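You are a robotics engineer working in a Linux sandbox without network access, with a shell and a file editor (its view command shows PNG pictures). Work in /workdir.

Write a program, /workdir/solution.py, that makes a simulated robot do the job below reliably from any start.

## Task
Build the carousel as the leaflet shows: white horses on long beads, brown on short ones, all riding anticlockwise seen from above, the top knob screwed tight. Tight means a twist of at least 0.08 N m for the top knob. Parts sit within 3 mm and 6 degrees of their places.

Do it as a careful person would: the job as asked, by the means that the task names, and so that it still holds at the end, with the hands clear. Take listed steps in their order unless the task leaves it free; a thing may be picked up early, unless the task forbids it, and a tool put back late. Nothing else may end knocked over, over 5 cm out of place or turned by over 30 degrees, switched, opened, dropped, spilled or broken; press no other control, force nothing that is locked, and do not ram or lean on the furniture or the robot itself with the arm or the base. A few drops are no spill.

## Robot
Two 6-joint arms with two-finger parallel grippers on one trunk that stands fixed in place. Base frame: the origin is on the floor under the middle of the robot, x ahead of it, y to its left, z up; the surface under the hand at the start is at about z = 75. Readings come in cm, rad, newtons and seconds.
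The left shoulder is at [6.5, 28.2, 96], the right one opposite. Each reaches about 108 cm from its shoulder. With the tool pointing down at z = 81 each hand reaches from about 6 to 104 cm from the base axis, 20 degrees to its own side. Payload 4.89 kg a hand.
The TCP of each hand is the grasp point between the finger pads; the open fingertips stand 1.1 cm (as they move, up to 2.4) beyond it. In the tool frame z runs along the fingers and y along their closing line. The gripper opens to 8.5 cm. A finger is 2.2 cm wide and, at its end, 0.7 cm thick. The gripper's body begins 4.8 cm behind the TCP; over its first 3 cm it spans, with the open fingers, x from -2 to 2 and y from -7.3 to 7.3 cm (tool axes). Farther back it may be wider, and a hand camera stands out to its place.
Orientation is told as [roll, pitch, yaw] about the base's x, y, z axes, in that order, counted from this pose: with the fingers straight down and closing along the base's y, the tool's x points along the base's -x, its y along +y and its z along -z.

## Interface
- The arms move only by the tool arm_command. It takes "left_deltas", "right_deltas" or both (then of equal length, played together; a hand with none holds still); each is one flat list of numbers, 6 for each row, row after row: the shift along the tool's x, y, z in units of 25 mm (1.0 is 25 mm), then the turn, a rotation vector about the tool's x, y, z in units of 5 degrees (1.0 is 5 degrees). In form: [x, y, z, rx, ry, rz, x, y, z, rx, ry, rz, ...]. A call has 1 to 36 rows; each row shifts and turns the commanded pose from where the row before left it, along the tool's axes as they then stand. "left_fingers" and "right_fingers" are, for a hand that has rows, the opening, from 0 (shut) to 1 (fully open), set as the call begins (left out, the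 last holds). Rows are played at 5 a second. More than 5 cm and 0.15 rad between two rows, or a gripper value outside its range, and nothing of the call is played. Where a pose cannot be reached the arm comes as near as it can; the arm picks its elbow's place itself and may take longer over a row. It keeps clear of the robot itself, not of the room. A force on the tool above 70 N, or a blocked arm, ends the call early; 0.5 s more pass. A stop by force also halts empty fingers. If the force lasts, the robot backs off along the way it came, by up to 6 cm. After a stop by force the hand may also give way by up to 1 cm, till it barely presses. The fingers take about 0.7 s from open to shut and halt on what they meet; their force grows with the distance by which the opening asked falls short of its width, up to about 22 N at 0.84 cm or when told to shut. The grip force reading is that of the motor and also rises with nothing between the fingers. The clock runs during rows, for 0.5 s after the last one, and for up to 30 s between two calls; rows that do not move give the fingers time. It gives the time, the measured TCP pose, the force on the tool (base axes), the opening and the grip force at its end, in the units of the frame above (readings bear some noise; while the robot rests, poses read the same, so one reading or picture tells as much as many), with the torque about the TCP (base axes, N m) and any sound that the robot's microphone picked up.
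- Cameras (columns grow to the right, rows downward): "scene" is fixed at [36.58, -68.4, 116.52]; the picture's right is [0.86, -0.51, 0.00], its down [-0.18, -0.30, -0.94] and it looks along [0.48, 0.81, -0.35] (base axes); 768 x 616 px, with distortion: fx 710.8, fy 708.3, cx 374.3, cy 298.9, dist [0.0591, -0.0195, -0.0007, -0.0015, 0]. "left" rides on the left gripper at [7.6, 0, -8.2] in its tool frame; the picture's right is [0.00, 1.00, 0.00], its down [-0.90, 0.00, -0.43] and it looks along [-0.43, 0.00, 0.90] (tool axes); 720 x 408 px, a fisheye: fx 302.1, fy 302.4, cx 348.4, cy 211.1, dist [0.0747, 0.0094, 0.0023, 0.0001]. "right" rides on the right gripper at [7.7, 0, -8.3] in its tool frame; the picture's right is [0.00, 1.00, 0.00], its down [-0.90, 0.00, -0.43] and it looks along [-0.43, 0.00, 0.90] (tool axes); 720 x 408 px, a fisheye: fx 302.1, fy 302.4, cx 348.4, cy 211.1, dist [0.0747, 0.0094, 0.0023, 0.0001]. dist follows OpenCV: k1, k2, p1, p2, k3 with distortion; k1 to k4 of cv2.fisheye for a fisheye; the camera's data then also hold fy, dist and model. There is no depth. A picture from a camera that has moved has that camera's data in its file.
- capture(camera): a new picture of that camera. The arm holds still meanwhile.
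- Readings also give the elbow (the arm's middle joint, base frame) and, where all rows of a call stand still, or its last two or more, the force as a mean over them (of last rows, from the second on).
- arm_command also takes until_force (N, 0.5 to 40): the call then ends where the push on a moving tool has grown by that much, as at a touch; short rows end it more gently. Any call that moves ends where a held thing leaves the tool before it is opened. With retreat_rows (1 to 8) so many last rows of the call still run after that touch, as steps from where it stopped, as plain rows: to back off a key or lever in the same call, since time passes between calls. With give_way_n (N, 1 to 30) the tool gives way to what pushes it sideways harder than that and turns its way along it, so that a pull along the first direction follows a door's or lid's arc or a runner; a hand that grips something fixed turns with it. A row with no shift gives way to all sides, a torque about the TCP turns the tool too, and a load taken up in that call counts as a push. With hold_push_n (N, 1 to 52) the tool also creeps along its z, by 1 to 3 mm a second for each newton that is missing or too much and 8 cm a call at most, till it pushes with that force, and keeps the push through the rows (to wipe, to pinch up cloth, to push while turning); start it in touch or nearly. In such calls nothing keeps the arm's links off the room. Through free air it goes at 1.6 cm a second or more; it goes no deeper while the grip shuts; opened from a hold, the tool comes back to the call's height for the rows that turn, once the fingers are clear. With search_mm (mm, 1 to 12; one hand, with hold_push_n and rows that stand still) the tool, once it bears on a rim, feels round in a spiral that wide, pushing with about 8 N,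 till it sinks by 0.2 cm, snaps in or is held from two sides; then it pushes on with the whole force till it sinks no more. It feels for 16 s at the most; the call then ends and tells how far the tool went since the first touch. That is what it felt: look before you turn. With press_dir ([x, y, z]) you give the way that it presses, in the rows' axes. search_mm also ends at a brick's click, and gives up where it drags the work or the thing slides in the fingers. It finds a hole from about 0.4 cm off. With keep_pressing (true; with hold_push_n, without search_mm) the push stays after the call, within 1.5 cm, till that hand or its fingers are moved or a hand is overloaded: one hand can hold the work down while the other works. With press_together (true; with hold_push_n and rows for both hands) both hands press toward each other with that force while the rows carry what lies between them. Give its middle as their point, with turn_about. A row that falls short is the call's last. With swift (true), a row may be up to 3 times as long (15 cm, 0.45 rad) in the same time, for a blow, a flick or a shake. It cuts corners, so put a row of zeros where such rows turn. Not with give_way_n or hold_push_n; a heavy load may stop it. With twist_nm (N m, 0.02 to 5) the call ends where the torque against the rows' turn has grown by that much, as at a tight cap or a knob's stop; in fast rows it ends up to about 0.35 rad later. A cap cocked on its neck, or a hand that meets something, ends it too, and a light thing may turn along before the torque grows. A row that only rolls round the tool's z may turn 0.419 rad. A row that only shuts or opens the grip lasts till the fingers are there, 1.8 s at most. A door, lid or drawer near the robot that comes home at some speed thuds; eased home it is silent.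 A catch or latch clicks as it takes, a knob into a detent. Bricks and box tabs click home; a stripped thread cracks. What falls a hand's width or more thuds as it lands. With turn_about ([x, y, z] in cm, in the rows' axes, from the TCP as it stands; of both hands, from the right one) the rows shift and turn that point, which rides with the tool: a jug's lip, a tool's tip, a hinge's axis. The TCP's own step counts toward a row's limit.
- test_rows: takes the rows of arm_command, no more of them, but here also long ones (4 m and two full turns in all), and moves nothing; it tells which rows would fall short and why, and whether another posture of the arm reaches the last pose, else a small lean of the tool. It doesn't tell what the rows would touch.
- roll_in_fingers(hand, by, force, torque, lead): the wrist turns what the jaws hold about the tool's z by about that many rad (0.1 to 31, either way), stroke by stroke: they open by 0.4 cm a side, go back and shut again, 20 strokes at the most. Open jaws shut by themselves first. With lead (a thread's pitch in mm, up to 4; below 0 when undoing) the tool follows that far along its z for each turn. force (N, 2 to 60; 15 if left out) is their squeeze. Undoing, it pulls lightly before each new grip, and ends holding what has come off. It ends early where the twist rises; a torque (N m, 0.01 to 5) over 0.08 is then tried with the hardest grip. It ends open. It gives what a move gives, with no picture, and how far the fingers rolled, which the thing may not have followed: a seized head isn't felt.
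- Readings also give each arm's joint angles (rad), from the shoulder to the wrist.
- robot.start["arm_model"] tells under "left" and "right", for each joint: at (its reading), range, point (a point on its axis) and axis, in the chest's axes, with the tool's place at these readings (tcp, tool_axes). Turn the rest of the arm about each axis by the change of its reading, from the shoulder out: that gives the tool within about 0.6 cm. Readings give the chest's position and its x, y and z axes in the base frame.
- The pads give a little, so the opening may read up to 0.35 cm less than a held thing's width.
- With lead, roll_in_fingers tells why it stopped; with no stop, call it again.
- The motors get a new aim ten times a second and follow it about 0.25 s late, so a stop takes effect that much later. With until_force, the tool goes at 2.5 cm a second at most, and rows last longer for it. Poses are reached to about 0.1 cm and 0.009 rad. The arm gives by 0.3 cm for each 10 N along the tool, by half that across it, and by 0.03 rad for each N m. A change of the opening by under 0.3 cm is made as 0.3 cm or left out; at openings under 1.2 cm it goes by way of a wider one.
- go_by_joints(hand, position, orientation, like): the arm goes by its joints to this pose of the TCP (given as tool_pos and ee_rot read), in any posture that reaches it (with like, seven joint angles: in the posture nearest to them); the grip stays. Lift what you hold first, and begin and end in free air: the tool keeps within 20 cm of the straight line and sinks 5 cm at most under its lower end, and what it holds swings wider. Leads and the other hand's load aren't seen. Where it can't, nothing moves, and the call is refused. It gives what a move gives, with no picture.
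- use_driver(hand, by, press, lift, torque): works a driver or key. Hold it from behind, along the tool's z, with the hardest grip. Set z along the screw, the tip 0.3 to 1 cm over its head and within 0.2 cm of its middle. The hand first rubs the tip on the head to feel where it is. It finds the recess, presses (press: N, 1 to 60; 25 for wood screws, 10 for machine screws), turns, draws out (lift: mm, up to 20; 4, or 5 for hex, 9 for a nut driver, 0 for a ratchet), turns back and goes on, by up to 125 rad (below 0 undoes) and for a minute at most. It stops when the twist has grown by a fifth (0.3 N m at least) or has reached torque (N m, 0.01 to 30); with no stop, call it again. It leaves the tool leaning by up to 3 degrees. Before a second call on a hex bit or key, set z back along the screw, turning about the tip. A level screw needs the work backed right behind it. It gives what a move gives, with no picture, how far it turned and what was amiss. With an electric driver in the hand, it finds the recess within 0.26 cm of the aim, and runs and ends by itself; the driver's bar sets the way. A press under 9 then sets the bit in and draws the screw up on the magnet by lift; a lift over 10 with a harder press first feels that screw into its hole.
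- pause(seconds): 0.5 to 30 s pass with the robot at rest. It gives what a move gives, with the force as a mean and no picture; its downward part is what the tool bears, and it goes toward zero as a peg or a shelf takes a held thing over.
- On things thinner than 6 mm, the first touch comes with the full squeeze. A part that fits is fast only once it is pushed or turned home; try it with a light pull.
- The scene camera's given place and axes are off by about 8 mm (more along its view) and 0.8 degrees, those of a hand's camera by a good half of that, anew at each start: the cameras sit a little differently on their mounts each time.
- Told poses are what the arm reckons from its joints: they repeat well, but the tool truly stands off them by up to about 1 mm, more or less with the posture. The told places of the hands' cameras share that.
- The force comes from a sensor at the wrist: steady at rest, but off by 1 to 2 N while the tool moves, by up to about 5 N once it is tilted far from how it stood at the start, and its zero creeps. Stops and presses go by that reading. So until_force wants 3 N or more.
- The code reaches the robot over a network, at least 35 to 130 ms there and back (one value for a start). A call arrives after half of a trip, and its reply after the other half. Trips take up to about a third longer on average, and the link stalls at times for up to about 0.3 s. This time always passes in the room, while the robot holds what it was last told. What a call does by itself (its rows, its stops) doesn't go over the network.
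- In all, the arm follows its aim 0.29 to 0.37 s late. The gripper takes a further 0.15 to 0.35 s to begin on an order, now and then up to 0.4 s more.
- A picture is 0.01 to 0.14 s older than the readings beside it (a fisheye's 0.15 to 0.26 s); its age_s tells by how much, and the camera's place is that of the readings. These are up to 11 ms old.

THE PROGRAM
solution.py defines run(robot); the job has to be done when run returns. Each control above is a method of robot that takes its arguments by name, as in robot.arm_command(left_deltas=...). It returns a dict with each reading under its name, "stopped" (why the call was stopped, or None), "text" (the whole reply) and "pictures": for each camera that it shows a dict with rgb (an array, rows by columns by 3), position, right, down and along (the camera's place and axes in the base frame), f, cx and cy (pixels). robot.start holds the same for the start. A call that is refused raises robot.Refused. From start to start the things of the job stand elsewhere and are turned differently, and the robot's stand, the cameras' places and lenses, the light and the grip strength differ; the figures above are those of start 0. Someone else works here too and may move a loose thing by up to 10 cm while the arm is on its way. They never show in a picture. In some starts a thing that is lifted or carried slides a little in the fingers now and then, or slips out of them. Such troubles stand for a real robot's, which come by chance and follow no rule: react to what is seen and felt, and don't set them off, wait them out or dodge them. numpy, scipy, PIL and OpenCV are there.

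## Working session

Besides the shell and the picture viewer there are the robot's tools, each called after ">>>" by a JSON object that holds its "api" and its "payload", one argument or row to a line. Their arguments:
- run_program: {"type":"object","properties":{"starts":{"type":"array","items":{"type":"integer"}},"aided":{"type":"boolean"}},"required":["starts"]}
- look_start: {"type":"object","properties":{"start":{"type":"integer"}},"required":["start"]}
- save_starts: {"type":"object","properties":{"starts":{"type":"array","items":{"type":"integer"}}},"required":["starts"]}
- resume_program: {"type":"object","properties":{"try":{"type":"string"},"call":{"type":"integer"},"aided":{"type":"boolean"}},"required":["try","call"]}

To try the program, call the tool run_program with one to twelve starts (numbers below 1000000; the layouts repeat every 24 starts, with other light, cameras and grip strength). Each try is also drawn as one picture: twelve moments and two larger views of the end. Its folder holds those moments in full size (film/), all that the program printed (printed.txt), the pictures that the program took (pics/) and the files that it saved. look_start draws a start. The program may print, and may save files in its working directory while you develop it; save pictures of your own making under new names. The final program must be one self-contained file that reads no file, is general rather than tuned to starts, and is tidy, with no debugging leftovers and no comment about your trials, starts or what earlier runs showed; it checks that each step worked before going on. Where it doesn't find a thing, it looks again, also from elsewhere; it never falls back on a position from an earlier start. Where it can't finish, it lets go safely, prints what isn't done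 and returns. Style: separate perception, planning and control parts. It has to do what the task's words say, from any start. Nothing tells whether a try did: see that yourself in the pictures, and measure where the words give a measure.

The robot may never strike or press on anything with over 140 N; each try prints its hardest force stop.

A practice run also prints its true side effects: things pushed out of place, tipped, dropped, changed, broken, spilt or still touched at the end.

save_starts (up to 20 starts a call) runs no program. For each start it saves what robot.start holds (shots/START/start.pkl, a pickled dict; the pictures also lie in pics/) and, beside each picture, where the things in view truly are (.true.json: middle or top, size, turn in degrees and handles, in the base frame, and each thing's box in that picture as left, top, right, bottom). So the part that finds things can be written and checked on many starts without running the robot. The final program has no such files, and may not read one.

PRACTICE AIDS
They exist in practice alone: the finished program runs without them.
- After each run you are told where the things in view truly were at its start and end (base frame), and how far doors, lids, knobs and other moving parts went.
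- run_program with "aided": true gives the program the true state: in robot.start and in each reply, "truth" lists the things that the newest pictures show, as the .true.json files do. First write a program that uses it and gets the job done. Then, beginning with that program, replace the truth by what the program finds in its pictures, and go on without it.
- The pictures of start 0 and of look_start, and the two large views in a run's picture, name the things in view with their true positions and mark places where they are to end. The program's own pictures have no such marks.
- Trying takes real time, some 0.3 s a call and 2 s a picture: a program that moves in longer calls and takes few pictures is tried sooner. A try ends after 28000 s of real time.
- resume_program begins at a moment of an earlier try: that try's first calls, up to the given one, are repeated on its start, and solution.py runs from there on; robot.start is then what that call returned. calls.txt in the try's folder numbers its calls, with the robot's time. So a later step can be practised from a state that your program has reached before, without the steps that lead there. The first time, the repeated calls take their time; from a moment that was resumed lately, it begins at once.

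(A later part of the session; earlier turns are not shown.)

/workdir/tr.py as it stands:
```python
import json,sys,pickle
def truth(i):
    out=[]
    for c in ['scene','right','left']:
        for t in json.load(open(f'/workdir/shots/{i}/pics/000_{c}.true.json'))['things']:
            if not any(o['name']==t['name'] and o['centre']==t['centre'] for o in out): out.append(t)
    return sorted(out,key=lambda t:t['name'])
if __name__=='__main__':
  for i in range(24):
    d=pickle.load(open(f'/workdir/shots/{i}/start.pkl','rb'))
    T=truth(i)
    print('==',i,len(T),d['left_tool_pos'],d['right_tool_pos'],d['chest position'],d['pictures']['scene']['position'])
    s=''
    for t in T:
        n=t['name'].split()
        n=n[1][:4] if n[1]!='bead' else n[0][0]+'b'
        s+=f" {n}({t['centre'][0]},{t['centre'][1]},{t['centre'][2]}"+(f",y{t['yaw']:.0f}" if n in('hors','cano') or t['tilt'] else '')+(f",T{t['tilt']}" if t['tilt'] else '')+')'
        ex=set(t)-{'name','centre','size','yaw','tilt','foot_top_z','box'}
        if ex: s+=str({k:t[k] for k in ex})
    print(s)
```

View /workdir/start0/pics/000_scene.png

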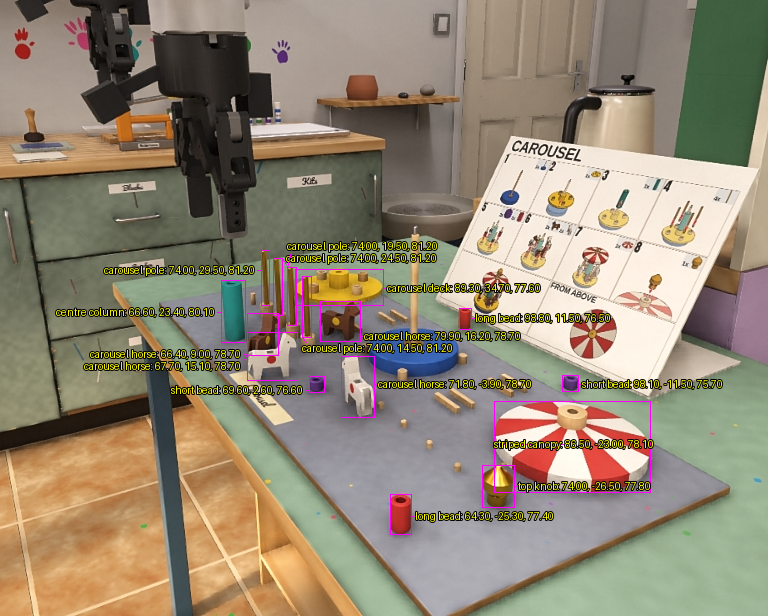

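```bash
cd /workdir; cat dev/e5lib.py; cat dev/p2.py; ls runs; python tr.py | cut -c1-900 | head -12
```

```text
PARK={s:frame((52,34*g,108),tool_rotation(-0.5*g,0.5)) for s,g in SIDES.items()}
def tilt_of(ih): return np.degrees(np.arctan2(ih[...,2,0],-ih[...,2,2]))
def on_top(lo=25,hi=56): return lambda ih,p:(tilt_of(ih)>lo)&(tilt_of(ih)<hi)
def go(w,h,goal,opening=None,load=None,skip=()):
    balls=gripper_balls(max(opening or 0,h.width))
    if load is not None: balls=np.vstack([balls,load])
    P=find_route(w,h.side,h.aim,goal,balls,skip)
    if P is None: raise Trouble('no route')
    h.follow(P,opening); show(h,'go')
def nearest(T,kind,p):
    return min([t for t in true_things(T) if t.kind is kind],key=lambda t:np.linalg.norm(t.middle-p))
def pick(w,H,th,g,tag):
    h=H[g.side]; o=H['left' if g.side=='right' else 'right']
    if np.linalg.norm(origin(o.aim)-origin(PARK[o.side]))>3: go(w,o,PARK[o.side])
    log('== pick',tag,g.side,angles(g.tool),g.pinch,g.opening,g.way)
    go(w,h,shifted(g.tool,g.way),g.opening); nm=[th.t['name']]
    snap(h,tag+'_pre',names=nm,near=th.middle)
    h.move(g.tool,1.5); h.set_opening(0); show(h,'closed'); h.move(shifted(g.tool,UP*2.6),1)
    snap(h,tag+'_held',names=nm,near=th.middle)
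    return h,inverse(g.tool)@th.pose
def insert(w,h,th,ih,d,tag,enter,release=True):
    nm=[th.t['name']]
    go(w,h,shifted(d.tool,UP*d.rise),load=load_balls(th.kind,ih),skip=[th])
    T=snap(h,tag+'_hov',names=nm,near=origin(d.part))
    t=nearest(T,th.kind,origin(h.aim)); e=(origin(d.part)-origin(t.pose))*(1,1,0); log('  off',e)
    if np.linalg.norm(e)>.06: h.move(shifted(h.aim,e)); T=snap(h,tag+'_hov2',names=nm,near=origin(d.part))
    z=h.aim[2,3]; st=h.move(shifted(h.aim,-UP*enter),.5,until_force=4); show(h,'enter')
    if st and h.pose[2,3]>z-enter+.4:
        h.follow([h.aim]*3,hold_push_n=6,search_mm=3,press_dir=(h.aim[:3,:3].T@-UP).tolist()); show(h,'search')
        snap(h,tag+'_srch',names=nm,near=origin(d.part))
    h.move(shifted(h.aim,UP*(d.tool[2,3]-.7-h.aim[2,3])),1,until_force=6); show(h,'down'); log('  depth vs plan',h.pose[2,3]-d.tool[2,3])
    snap(h,tag+'_seat',names=nm,near=origin(d.part))
    th.pose=d.part; th.loose=False
    if release: let_go(w,h,th,d,tag)
def let_go(w,h,th,d,tag):
    h.set_opening(d.opening); h.move(shifted(h.aim,h.aim[:3,:3]@d.tool[:3,:3].T@d.way),1.5)
    T=snap(h,tag+'_out',names=[th.t['name'],'deck'],near=origin(d.part)); th.pose=nearest(T,th.kind,th.middle).pose
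def transfer(w,H,th,seats,rise,enter,tag,wanted,release=True):
    r=plan_pair(w,th,seats,rise,wanted)
    if r is None: raise Trouble('no plan '+tag)
    h,ih=pick(w,H,th,r[1],tag); log('  drop',angles(r[2].tool),r[2].way); insert(w,h,th,ih,r[2],tag,enter,release); return h,r[2]
def begin(robot,base):
    H={s:Hand(robot,s) for s in SIDES}; T=[]
    for c in ('scene','left','right'):
        t=robot.capture(camera=c)['truth']; T+=t['things'] if isinstance(t,dict) else t
    w=true_world(T,base)
    for t in w.things:
        if t.loose and np.linalg.norm((t.middle-w.centre)[:2])<6: t.loose=False
    return w,H
from p1 import *
import cProfile,pstats
w=sim(0); out=[]
print(len(gripper_balls(3)))
pr=cProfile.Profile(); pr.enable()
for k,s in ((DECK,None),(COLUMN,None),(POLE,0),(POLE,1)):
    t=time.time(); put(w,k,s,out); print(time.time()-t)
pr.disable(); pstats.Stats(pr).sort_stats('cumtime').print_stats(22)
003_start0
004_start0
004_start11
004_start14
004_start20
004_start22
004_start7
005_start0
006_start0
007_start0
008_start0
009_start0
010_start0
011_start0
012_start25
012_start31
012_start35
012_start38
012_start42
012_start43
012_start44
012_start46
== 0 16 [55.66, 30.44, 109.74] [55.5, -7.69, 101.41] [0.02, -0.01, 96.01] [ 36.58 -68.4  116.52]
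 deck(89.3,34.7,77.6) hors(71.8,-3.9,78.7,y84) hors(79.9,16.2,78.7,y-61) hors(66.4,9.0,78.7,y-15) hors(67.7,15.1,78.7,y40) pole(74.0,29.5,81.2) pole(74.0,24.5,81.2) pole(74.0,19.5,81.2) pole(74.0,14.5,81.2) colu(66.6,23.4,80.1) lb(98.8,11.5,76.5) lb(64.3,-25.3,77.4) sb(98.1,-11.5,75.7) sb(69.6,2.6,76.6) cano(86.5,-23.0,78.1,y-90) knob(74.0,-26.5,77.8)
== 1 16 [60.62, 33.43, 109.48] [54.86, -11.59, 106.1] [0.01, 0.01, 96.0] [ 37.05 -72.39 122.78]
 deck(86.5,27.0,77.6) hors(66.3,-7.0,78.7,y37) hors(86.1,-15.2,78.7,y29) hors(67.1,8.1,78.7,y-34) hors(91.8,11.5,78.7,y-109) pole(74.0,24.5,81.2) pole(74.0,19.5,81.2) pole(74.0,14.5,81.2) pole(74.0,9.5,81.2) colu(64.6,14.3,80.1) lb(92.6,-16.6,77.4) lb(74.0,-25.5,77.4) sb(66.3,-1.4,76.6) sb(97.6,-10.5,75.7) cano(86.5,-28.0,78.1,y-90) knob(64.7,-29.8,77.3,y-100,T90)
== 2 16 [56.39, 25.58, 104.94] [54.28, -13.92, 107.47] [-0.0, -0.01, 96.0] [ 40.83 -72.72 121.75]
 deck(91.5,28.4,77.6) hors(101.3,-12.8,77.8,y78) hors(101.3,5.8,77.8,y-97) hors(69.8,5.4,78.7,y-38) hors(77.4,-8.6,78.7,y46) pole(79.0,24.5,81.2) pole(79.0,19.5,81.2) pole(79.0,14.5,81.2) pole(79.0,9.5,81.2) colu(74.9,12.4,80.1) lb(72.4,-11.8,77.4) lb(79.0,-25.5,77.4) sb(70.1,-18.1,76.6) sb(77.3,0.3,76.6) cano(91.5,-28.0,78.1,y-90) knob(79.0,-31.5,77.8)
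== 3 16 [51.45, 22.26, 102.93] [51.72, -21.51, 109.35] [0.0, 0.01, 95.99] [ 41.51 -76.69 128.79]
 deck(90.6,22.0,77.6) hors(99.8,-26.6,77.8,y-107) hors(85.2,-18.4,78.7,y-66) hors(64.7,24.0,78.7,y-31) hors(70.9,-5.1,78.7,y9) pole(74.0,19.5,81.2) pole(74.0,14.5,81.2) pole(74.0,9.5,81.2) pole(74.0,4.5,81.2) colu(86.1,5.2,80.1) lb(78.2,-16.0,77.4) lb(74.0,-30.5,77.4) sb(76.4,-20.3,76.6) sb(70.1,5.1,76.6) cano(86.5,-33.0,78.1,y-90) knob(64.2,-30.8,77.3,y-73,T90)
== 4 16 [58.15, 44.17, 100.91] [53.51, -16.51, 110.82] [-0.0, 0.0, 96.01] [ 62.14  92.07 109.67]
 deck(86.5,32.0,77.6) hors(68.4,-11.1,78.7,y46) hors(96.8,-10.1,77.8,y118) hors(67.4,3.8,78.7,y-34) hors(66.3,34.3,78.7,y-129) pole(74.0,29.5,81.2) pole(74.0,24.5,81.2) pole(74.0,19.5,81.2) pole(74.0,14.5,81.2) colu(71.4,11.3,80.1) lb(79.0,20.4,77.4) lb(64.2,-24.7,77.4) sb(86.9,14.4,76.6) sb(71.3,-5.0,76.6) cano(86.5,-23.0,78.1,y-90) knob(74.0,-26.5,77.8)
== 5 16 [67.84, 35.82, 105.07] [54.92, -10.89, 108.83] [0.01, -0.0, 96.0] [ 59.22  82.04 111.84]
 deck(91.5,27.0,77.6) hors(101.6,12.0,77.8,y95) hors(77.9,-5.7,78.7,y83) hors(74.3,2.0,78.7,y-37) hors(69.3,-11.6,78.7,y22) pole(79.0,24.5,81.2) pole(79.0,19.5,81.2) pole(79.0,14.5,81.2) pole(79.0,9.5,81.2) colu(69.6,14.6,80.1) lb(83.6,-11.3,77.4) lb(70.1,-23.1,77.4) sb(73.4,-7.2,76.6) sb(89.3,-12.8,76.6) cano(91.5,-28.0,78.1,y-90) knob(79.0,-31.5,77.8)
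```

```bash
cd /workdir; cat dev/e8.py; echo ------; cat dev/e9.py; echo -----; cat runs/011_start0/log.txt | cut -c1-260 | head -70
```

```text
def run(robot):
    h=Hand(robot,'left') if 'left_tool_pos' in robot.start else None
    B=np.array([85,4.5,75.9]); z=h.pose[2,3]-2.9
    def tool(az,z): return frame(B*(1,1,0)+UP*(z+2.9),tool_rotation(np.radians(az+180),np.radians(-30)))
    a0,a1=55,-80
    h.set_opening(4.3); h.move(tool(a1,z))
    for a in range(a1,a0,27): 
        h.rest(1); show(h,'free %d'%a); h.move(tool(a+27,z))
    for i in range(24):
        h.set_opening(0); z0=h.pose[2,3]; t0=h.read('torque')[2]
        P=circling(h.aim,B,np.radians(a1-a0),.1)
        st=h.follow(P,hold_push_n=3,press_dir=(h.aim[:3,:3].T@-UP).tolist(),twist_nm=.3); log('t0',t0,angles(h.pose),'dz %.2f'%(h.pose[2,3]-z0)); show(h,'stroke')
        if st: break
        z+=h.pose[2,3]-z0
        h.set_opening(4.3); h.move(tool(a1,z)); h.follow(circling(h.aim,B,np.radians(a0-a1),.14))
    snap(h,'k1',names=['knob','canopy'])
    for i in range(8):
        h.follow(circling(h.aim,B,np.radians(-5),.03)); h.rest(1); show(h,'more')
    snap(h,'k2',names=['knob','canopy'])
    h.set_opening(4.3); h.move(shifted(h.aim,UP*4)); snap(h,'k3',names=['knob','canopy'])
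------
def run(robot):
    h=Hand(robot,'left')
    B=np.array([85,4.35,75.9]); z=93.2
    def tool(az,z): return frame(B*(1,1,0)+UP*(z+2.9),tool_rotation(np.radians(az+180),np.radians(-30)))
    h.follow(swinging('left',h.aim,tool(-20,z+4))); 
    for a in (-20,-10,0,10,20):
        h.move(tool(a,z+4)); h.rest(1); show(h,'free %d'%a)
    h.move(tool(20,z),1); h.rest(1); show(h,'free'); h.set_opening(0); h.rest(1); show(h,'closed')
    D=(h.aim[:3,:3].T@-UP).tolist()
    h.follow([h.aim]*5,hold_push_n=15,press_dir=D); h.rest(1); show(h,'pressed')
    for i in range(12):
        h.follow(np.concatenate([circling(h.aim,B,np.radians(-3),.03)]),hold_push_n=15,press_dir=D); show(h,' '); h.rest(1); show(h,'more %s'%(angles(h.pose),))
        if i%4==3: snap(h,'k%d'%i,names=['knob','canopy'])
    h.set_opening(4.3); h.rest(1); show(h,'open'); h.set_opening(0); h.rest(1); show(h,'closed')
    h.follow([h.aim]*5,hold_push_n=15,press_dir=D); h.rest(1); show(h,'pressed')
    for i in range(8):
        h.follow(np.concatenate([circling(h.aim,B,np.radians(3),.03)]),hold_push_n=15,press_dir=D); h.rest(1); show(h,'undo %s'%(angles(h.pose),))
    snap(h,'k20',names=['knob','canopy'])
    h.set_opening(4.3); h.move(shifted(h.aim,UP*4))
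-----
free -20 l t 591.0 [85.02, 4.32, 100.07] err [ 0.02 -0.03 -0.03] F [1.8, 1.9, 2.0] [-0.2, 0.35, -0.19] w 4.31  
free -10 l t 593.6 [84.99, 4.38, 100.12] err [-0.01  0.03  0.02] F [1.1, 1.2, 2.2] [-0.12, 0.27, -0.12] w 4.31  
free 0 l t 596.2 [85.0, 4.33, 100.13] err [ 0.   -0.02  0.03] F [1.5, 1.4, 1.4] [-0.16, 0.26, -0.13] w 4.31  
free 10 l t 598.8 [85.0, 4.33, 100.1] err [ 0.   -0.02 -0.  ] F [1.2, 2.0, 0.8] [-0.24, 0.18, -0.14] w 4.31  
free 20 l t 601.4 [84.94, 4.34, 100.09] err [-0.06 -0.01 -0.01] F [1.0, 1.4, 1.1] [-0.17, 0.18, -0.1] w 4.31  
free l t 604.4 [84.94, 4.3, 96.12] err [-0.06 -0.05  0.02] F [1.9, 1.6, 1.4] [-0.2, 0.33, -0.08] w 4.31  
closed l t 607.6 [84.95, 4.3, 96.13] err [-0.05 -0.05  0.03] F [1.1, 0.1, 1.8] [-0.16, 0.26, -0.06] w 2.75  
pressed l t 610.8 [84.96, 4.3, 96.11] err [0.01 0.01 0.  ] F [-0.3, 0.7, 15.3] [-0.2, 0.26, -0.09] w 2.75  
  l t 611.9 [84.96, 4.29, 96.03] err [0. 0. 0.] F [0.6, 1.5, 13.1] [-0.24, 0.23, 0.04] w 2.75  
more (-162, -30) l t 613.4 [84.97, 4.29, 96.03] err [0.01 0.   0.  ] F [0.3, 1.1, 13.1] [-0.19, 0.22, 0.02] w 2.75  
  l t 614.5 [84.97, 4.31, 95.93] err [0. 0. 0.] F [0.6, 0.0, 14.2] [-0.18, 0.19, 0.03] w 2.75  
more (-166, -30) l t 616.0 [84.97, 4.31, 95.93] err [0. 0. 0.] F [0.9, 0.4, 14.3] [-0.18, 0.25, -0.01] w 2.75  
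  l t 617.1 [84.99, 4.34, 95.87] err [0. 0. 0.] F [1.4, 1.0, 14.5] [-0.35, 0.33, -0.01] w 2.75  
more (-169, -30) l t 618.6 [84.99, 4.34, 95.87] err [0. 0. 0.] F [1.5, 1.2, 14.1] [-0.31, 0.33, -0.04] w 2.75  
  l t 619.7 [85.0, 4.35, 95.82] err [0. 0. 0.] F [0.9, 1.2, 12.6] [-0.24, 0.2, 0.05] w 2.72  
more (-172, -30) l t 621.2 [85.0, 4.35, 95.82] err [0. 0. 0.] F [1.0, 1.9, 12.7] [-0.28, 0.24, -0.02] w 2.72  
k3 l t 622.3 [85.01, 4.35, 95.82] err [0.01 0.   0.  ] F [1.0, 1.7, 12.8] [-0.26, 0.24, -0.04] w 2.72  
   T striped canopy [85.0, 4.4, 90.9] 165.0 0 [88.7, 93.0]
   T top knob [85.0, 4.4, 95.1] 161.0 0 [93.2, 97.0]
  l t 623.4 [85.02, 4.33, 95.77] err [0. 0. 0.] F [0.7, 1.8, 14.9] [-0.27, 0.27, 0.07] w 2.72  
more (-174, -30) l t 624.9 [85.02, 4.33, 95.77] err [0. 0. 0.] F [0.7, 1.9, 14.6] [-0.26, 0.24, 0.02] w 2.72  
  l t 626.0 [85.0, 4.34, 95.69] err [0. 0. 0.] F [0.6, 0.0, 14.0] [-0.17, 0.29, 0.19] w 2.75  
more (-177, -30) l t 627.5 [85.0, 4.34, 95.69] err [0. 0. 0.] F [0.6, 0.3, 14.4] [-0.19, 0.31, 0.11] w 2.75  
  l t 628.6 [84.99, 4.36, 95.64] err [0. 0. 0.] F [3.7, 0.8, 14.5] [-0.12, 0.2, 0.04] w 2.75  
more (180, -30) l t 630.1 [85.03, 4.34, 95.66] err [ 0.04 -0.02  0.02] F [0.6, -0.2, 14.2] [-0.14, 0.21, 0.01] w 2.75  
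  l t 631.2 [85.01, 4.34, 95.61] err [0. 0. 0.] F [2.3, 1.8, 14.4] [-0.16, 0.31, 0.06] w 2.75  
more (177, -30) l t 632.7 [85.01, 4.33, 95.61] err [ 0.   -0.01  0.  ] F [1.9, 2.0, 14.4] [-0.17, 0.27, 0.01] w 2.75  
k7 l t 633.8 [85.01, 4.33, 95.61] err [ 0.   -0.01  0.  ] F [1.5, 1.9, 14.1] [-0.14, 0.2, -0.01] w 2.75  
   T striped canopy [85.0, 4.3, 90.9] 163.0 0 [88.7, 93.1]
   T top knob [85.0, 4.4, 95.1] 160.0 0 [93.2, 97.0]
  l t 634.9 [85.02, 4.34, 95.55] err [0. 0. 0.] F [2.9, -0.5, 14.3] [-0.17, 0.23, 0.05] w 2.75  
more (173, -30) l t 636.4 [85.01, 4.34, 95.55] err [-0.01  0.    0.  ] F [2.6, 0.5, 14.9] [-0.29, 0.3, -0.08] w 2.75  
  l t 637.5 [84.99, 4.34, 95.52] err [0. 0. 0.] F [3.4, 1.0, 13.8] [-0.19, 0.14, -0.01] w 2.72  
more (170, -30) l t 639.0 [85.0, 4.35, 95.52] err [0.01 0.01 0.  ] F [0.6, 0.6, 14.0] [-0.16, 0.18, -0.05] w 2.72  
  l t 640.0 [85.02, 4.35, 95.5] err [0. 0. 0.] F [0.0, 0.6, 14.7] [-0.2, 0.09, 0.02] w 2.72  
more (168, -30) l t 641.6 [85.02, 4.35, 95.5] err [0. 0. 0.] F [0.0, 0.6, 15.0] [-0.17, 0.12, -0.02] w 2.72  
  l t 642.6 [85.04, 4.37, 95.51] err [0. 0. 0.] F [1.4, 1.8, 15.3] [-0.02, 0.29, 0.14] w 2.75  
more (165, -30) l t 644.2 [85.04, 4.37, 95.51] err [0. 0. 0.] F [1.2, 1.7, 15.4] [0.01, 0.28, 0.08] w 2.75  
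k11 l t 645.2 [85.04, 4.36, 95.51] err [ 0.   -0.01  0.  ] F [1.1, 1.6, 15.3] [0.02, 0.27, 0.05] w 2.75  
   T striped canopy [85.0, 4.3, 90.9] 152.0 0 [88.7, 93.1]
   T top knob [85.0, 4.4, 95.1] 159.0 0 [93.2, 97.0]
open l t 648.7 [85.04, 4.37, 95.52] err [0.   0.   0.01] F [1.4, 1.2, 1.9] [-0.1, 0.29, -0.13] w 4.31  
closed l t 651.9 [85.03, 4.37, 95.53] err [-0.01  0.    0.02] F [1.0, 0.9, 1.9] [-0.08, 0.25, -0.13] w 2.75  
pressed l t 655.1 [85.04, 4.36, 95.52] err [0.01 0.   0.  ] F [0.3, 1.7, 14.5] [-0.15, 0.25, -0.14] w 2.75  
undo (167, -30) l t 657.7 [85.04, 4.36, 95.52] err [0. 0. 0.] F [0.9, 1.5, 15.1] [-0.12, 0.26, -0.26] w 2.72  
undo (170, -30) l t 660.3 [85.04, 4.36, 95.51] err [0. 0. 0.] F [1.6, 2.4, 15.6] [-0.27, 0.34, -0.33] w 2.72  
undo (173, -30) l t 662.9 [85.05, 4.35, 95.51] err [0. 0. 0.] F [1.6, 3.1, 14.5] [-0.24, 0.32, -0.3] w 2.72  
undo (176, -30) l t 665.5 [85.05, 4.34, 95.51] err [ 0.   -0.01  0.  ] F [0.4, 2.9, 15.4] [-0.22, 0.22, -0.27] w 2.72  
undo (179, -30) l t 668.2 [85.05, 4.35, 95.51] err [0. 0. 0.] F [1.2, 1.0, 15.1] [-0.1, 0.27, -0.18] w 2.72  
undo (-178, -30) l t 670.8 [85.06, 4.34, 95.51] err [0. 0. 0.] F [0.7, 2.2, 15.0] [-0.18, 0.32, -0.19] w 2.72  
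undo (-175, -30) l t 673.5 [85.06, 4.34, 95.51] err [0. 0. 0.] F [0.8, 2.8, 15.1] [-0.11, 0.21, -0.22] w 2.72  
undo (-172, -30) l t 676.1 [85.06, 4.32, 95.51] err [ 0.   -0.01  0.  ] F [0.7, 3.3, 14.5] [-0.32, 0.21, -0.23] w 2.72  
k20 l t 677.2 [85.06, 4.32, 95.51] err [ 0.   -0.01  0.  ] F [0.9, 3.5, 15.0] [-0.34, 0.27, -0.22] w 2.72  
   T striped canopy [85.1, 4.3, 90.9] 172.0 0 [88.7, 93.0]
   T top knob [85.0, 4.3, 95.1] -179.0 0 [93.2, 97.0]
```

```bash
cd /workdir; cat dev/e6.py dev/e7.py; ls runs/006_start0 runs/007_start0 runs/008_start0 | tr '\n' ' '; cat runs/010_start0/log.txt | cut -c1-230 | tail -24
```

```text
def socket(w,deg,z): return w.centre+5.2*np.array([np.cos(np.radians(deg)),np.sin(np.radians(deg)),0])+UP*z
def deck_yaw(T): return [t['yaw'] for t in (T['things'] if isinstance(T,dict) else T) if 'deck' in t['name']][0]
def front(T,near=180): return near+(deck_yaw(T)+45-near+45)%90-45
def run(robot):
    w,H=begin(robot,(85,4.5)); B=w.centre
    H['left'].move(shifted(H['left'].aim,(-15,12,8))); H['right'].move(shifted(H['right'].aim,(-8,-12,8)))
    a=166
    pole=min(w.of(POLE),key=lambda t:t.middle[1])
    h,d=transfer(w,H,pole,spun(socket(w,a,3.0)),2.2,1.5,'pole',on_top(28),release=False)
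    for i in range(3):
        h.follow(circling(h.aim,B,np.radians(10))); h.rest(); show(h,'drag')
    T=snap(h,'drag1',names=['deck','pole'],near=B)
    let_go(w,h,pole,d,'pole'); T=snap(h,'p_s','scene',['deck','pole'],B); a=front(T); log('front',a)
    pole.pose=nearest(T,POLE,B).pose
    bead=min(w.of(SHORT_BEAD),key=lambda t:t.middle[0])
    transfer(w,H,bead,spun(origin(pole.pose)*(1,1,0)+UP*80.1),10.1,2,'bead',on_top(36))
    T=snap(h,'b_s','scene',['deck','pole','bead'],B)
def socket(w,deg,z): return w.centre+5.2*np.array([np.cos(np.radians(deg)),np.sin(np.radians(deg)),0])+UP*z
def run(robot):
    w,H=begin(robot,(85,4.5)); B=w.centre
    pole=[t for t in w.things if t.kind is POLE and not t.loose][0]
    a=bearing(origin(pole.pose)-B); P=origin(pole.pose)*(1,1,0)+UP*80.2
    seats=frame(P,about(UP,np.array([a+np.pi/2,a-np.pi/2])))
    best=None
    for hs in w.of(WHITE_HORSE):
        r=plan_pair(w,hs,seats,8.5,lambda ih,p:on_top(36)(ih,p)&(p.closing[0]==1))
        log('horse',hs.middle,r and r[0])
        if r and (best is None or r[0]<best[0]): best=(r[0],hs)
    if best:
        h,d=transfer(w,H,best[1],seats,8.5,2,'horse',lambda ih,p:on_top(36)(ih,p)&(p.closing[0]==1))
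        snap(h,'h_s','scene',['deck','pole','horse'],B)
    cn=w.of(CANOPY)[0]
    h,d=transfer(w,H,cn,spun(B+12.8*UP),6.3,2,'can',on_top(28))
    o=H['left' if h.side=='right' else 'right']
    snap(h,'c_s','scene',['deck','pole','canopy'],B)
    go(w,o,frame(B+(-16,8*SIDES[o.side],6),tool_rotation(-.45*SIDES[o.side],-.8))@np.eye(4)) if False else None
    kn=w.of(KNOB)[0]; r=plan_pair(w,kn,spun(B+17.6*UP),2,on_top(28,40))
    h,ih=pick(w,H,kn,r[1],'knob'); d=r[2]; log(angles(d.tool))
    go(w,h,shifted(d.tool,UP*1.5),load=load_balls(KNOB,ih),skip=[kn]); snap(h,'knob_hov',names=['knob'])
    h.move(shifted(h.aim,-UP*2.5),.25,until_force=3); show(h,'touch'); snap(h,'knob_seat',names=['knob','canopy'])
runs/006_start0: calls.txt col_held.pkl col_hov.pkl col_hov2.pkl col_out.pkl col_pre.pkl col_seat.pkl deck_held.pkl deck_hov.pkl deck_hov2.pkl deck_out.pkl deck_pre.pkl deck_seat.pkl film film.png log.txt look0.pkl look_s.pkl pics printed.txt solution.py  runs/007_start0: b_s.pkl bead_held.pkl bead_hov.pkl bead_hov2.pkl bead_out.pkl bead_pre.pkl bead_seat.pkl calls.txt drag1.pkl film film.png log.txt p_s.pkl pics pole_held.pkl pole_hov.pkl pole_hov2.pkl pole_out.pkl pole_pre.pkl pole_seat.pkl printed.txt solution.py  runs/008_start0: c_s.pkl calls.txt can_held.pkl can_hov.pkl can_hov2.pkl can_out.pkl can_pre.pkl can_seat.pkl film film.png h_s.pkl horse_held.pkl horse_hov.pkl horse_hov2.pkl horse_out.pkl horse_pre.pkl horse_seat.pkl horse_srch.pkl knob_held.pkl knob_hov.pkl knob_pre.pkl knob_seat.pkl log.txt pics printed.txt solution.py stroke l t 513.7 [85.01, 4.52, 96.44] err [0. 0. 0.] F [-1.8, -0.9, 2.9] [0.17, 0.02, 0.03] w 2.75  
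t0 0.03 (100, -30) dz -0.03
stroke l t 527.0 [84.98, 4.51, 96.46] err [0. 0. 0.] F [0.5, -0.7, 3.4] [0.01, 0.09, -0.06] w 2.75  
t0 0.04 (100, -30) dz -0.03
stroke l t 540.5 [85.09, 4.49, 96.32] err [0. 0. 0.] F [1.9, 1.0, 3.4] [0.1, 0.0, -0.03] w 2.75  
t0 0.04 (116, -30) dz -0.08
stroke l t 557.0 [84.93, 4.52, 96.27] err [0. 0. 0.] F [0.6, 1.7, 4.2] [0.18, 0.18, -0.12] w 2.75 stopped in row 22 (left hand): the torque grew by the amount asked; the commanded pose is  
k1 l t 558.0 [84.92, 4.49, 96.28] err [-0.01 -0.03  0.01] F [1.1, 1.4, 2.9] [0.2, 0.21, -0.1] w 2.75  
   T striped canopy [84.9, 4.3, 90.9] -165.0 0 [88.7, 93.1]
   T top knob [85.0, 4.4, 95.1] -164.0 0 [93.2, 97.0]
more l t 560.8 [84.96, 4.47, 96.26] err [ 0.03 -0.06 -0.01] F [0.9, 0.5, 3.1] [0.22, 0.15, 0.05] w 2.75  
more l t 563.6 [84.95, 4.48, 96.27] err [ 0.02 -0.05 -0.  ] F [0.8, 1.9, 2.9] [0.08, 0.08, 0.09] w 2.72  
more l t 566.4 [84.94, 4.48, 96.27] err [ 0.   -0.06 -0.  ] F [0.6, 0.5, 2.4] [0.15, 0.03, 0.14] w 2.75  
more l t 569.2 [84.98, 4.47, 96.26] err [ 0.04 -0.07 -0.01] F [1.2, -0.4, 2.7] [0.18, 0.11, 0.1] w 2.75  
more l t 572.0 [84.95, 4.48, 96.27] err [ 0.   -0.07 -0.  ] F [0.7, 0.8, 2.3] [0.13, 0.03, 0.15] w 2.75  
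more l t 574.8 [84.93, 4.45, 96.29] err [-0.02 -0.1   0.02] F [1.3, 1.6, 3.1] [0.2, 0.0, 0.12] w 2.75  
more l t 577.6 [84.92, 4.51, 96.29] err [-0.03 -0.05  0.02] F [1.6, 0.2, 2.0] [0.0, -0.02, 0.1] w 2.75  
more l t 580.5 [84.92, 4.51, 96.29] err [-0.04 -0.05  0.02] F [2.0, -0.9, 1.9] [0.12, -0.02, 0.13] w 2.75  
k2 l t 581.5 [84.92, 4.51, 96.29] err [-0.04 -0.05  0.02] F [2.4, -0.7, 2.1] [0.13, 0.03, 0.07] w 2.75  
   T striped canopy [84.9, 4.4, 90.9] 165.0 0 [88.7, 93.1]
   T top knob [84.9, 4.3, 95.1] 161.0 0 [93.2, 97.0]
k3 l t 585.4 [84.93, 4.5, 100.24] err [-0.03 -0.06 -0.03] F [0.4, -0.5, 1.2] [0.13, 0.04, -0.06] w 4.31  
   T striped canopy [85.0, 4.4, 90.9] 165.0 0 [88.7, 93.0]
   T top knob [85.0, 4.3, 95.1] 161.0 0 [93.2, 97.0]
```

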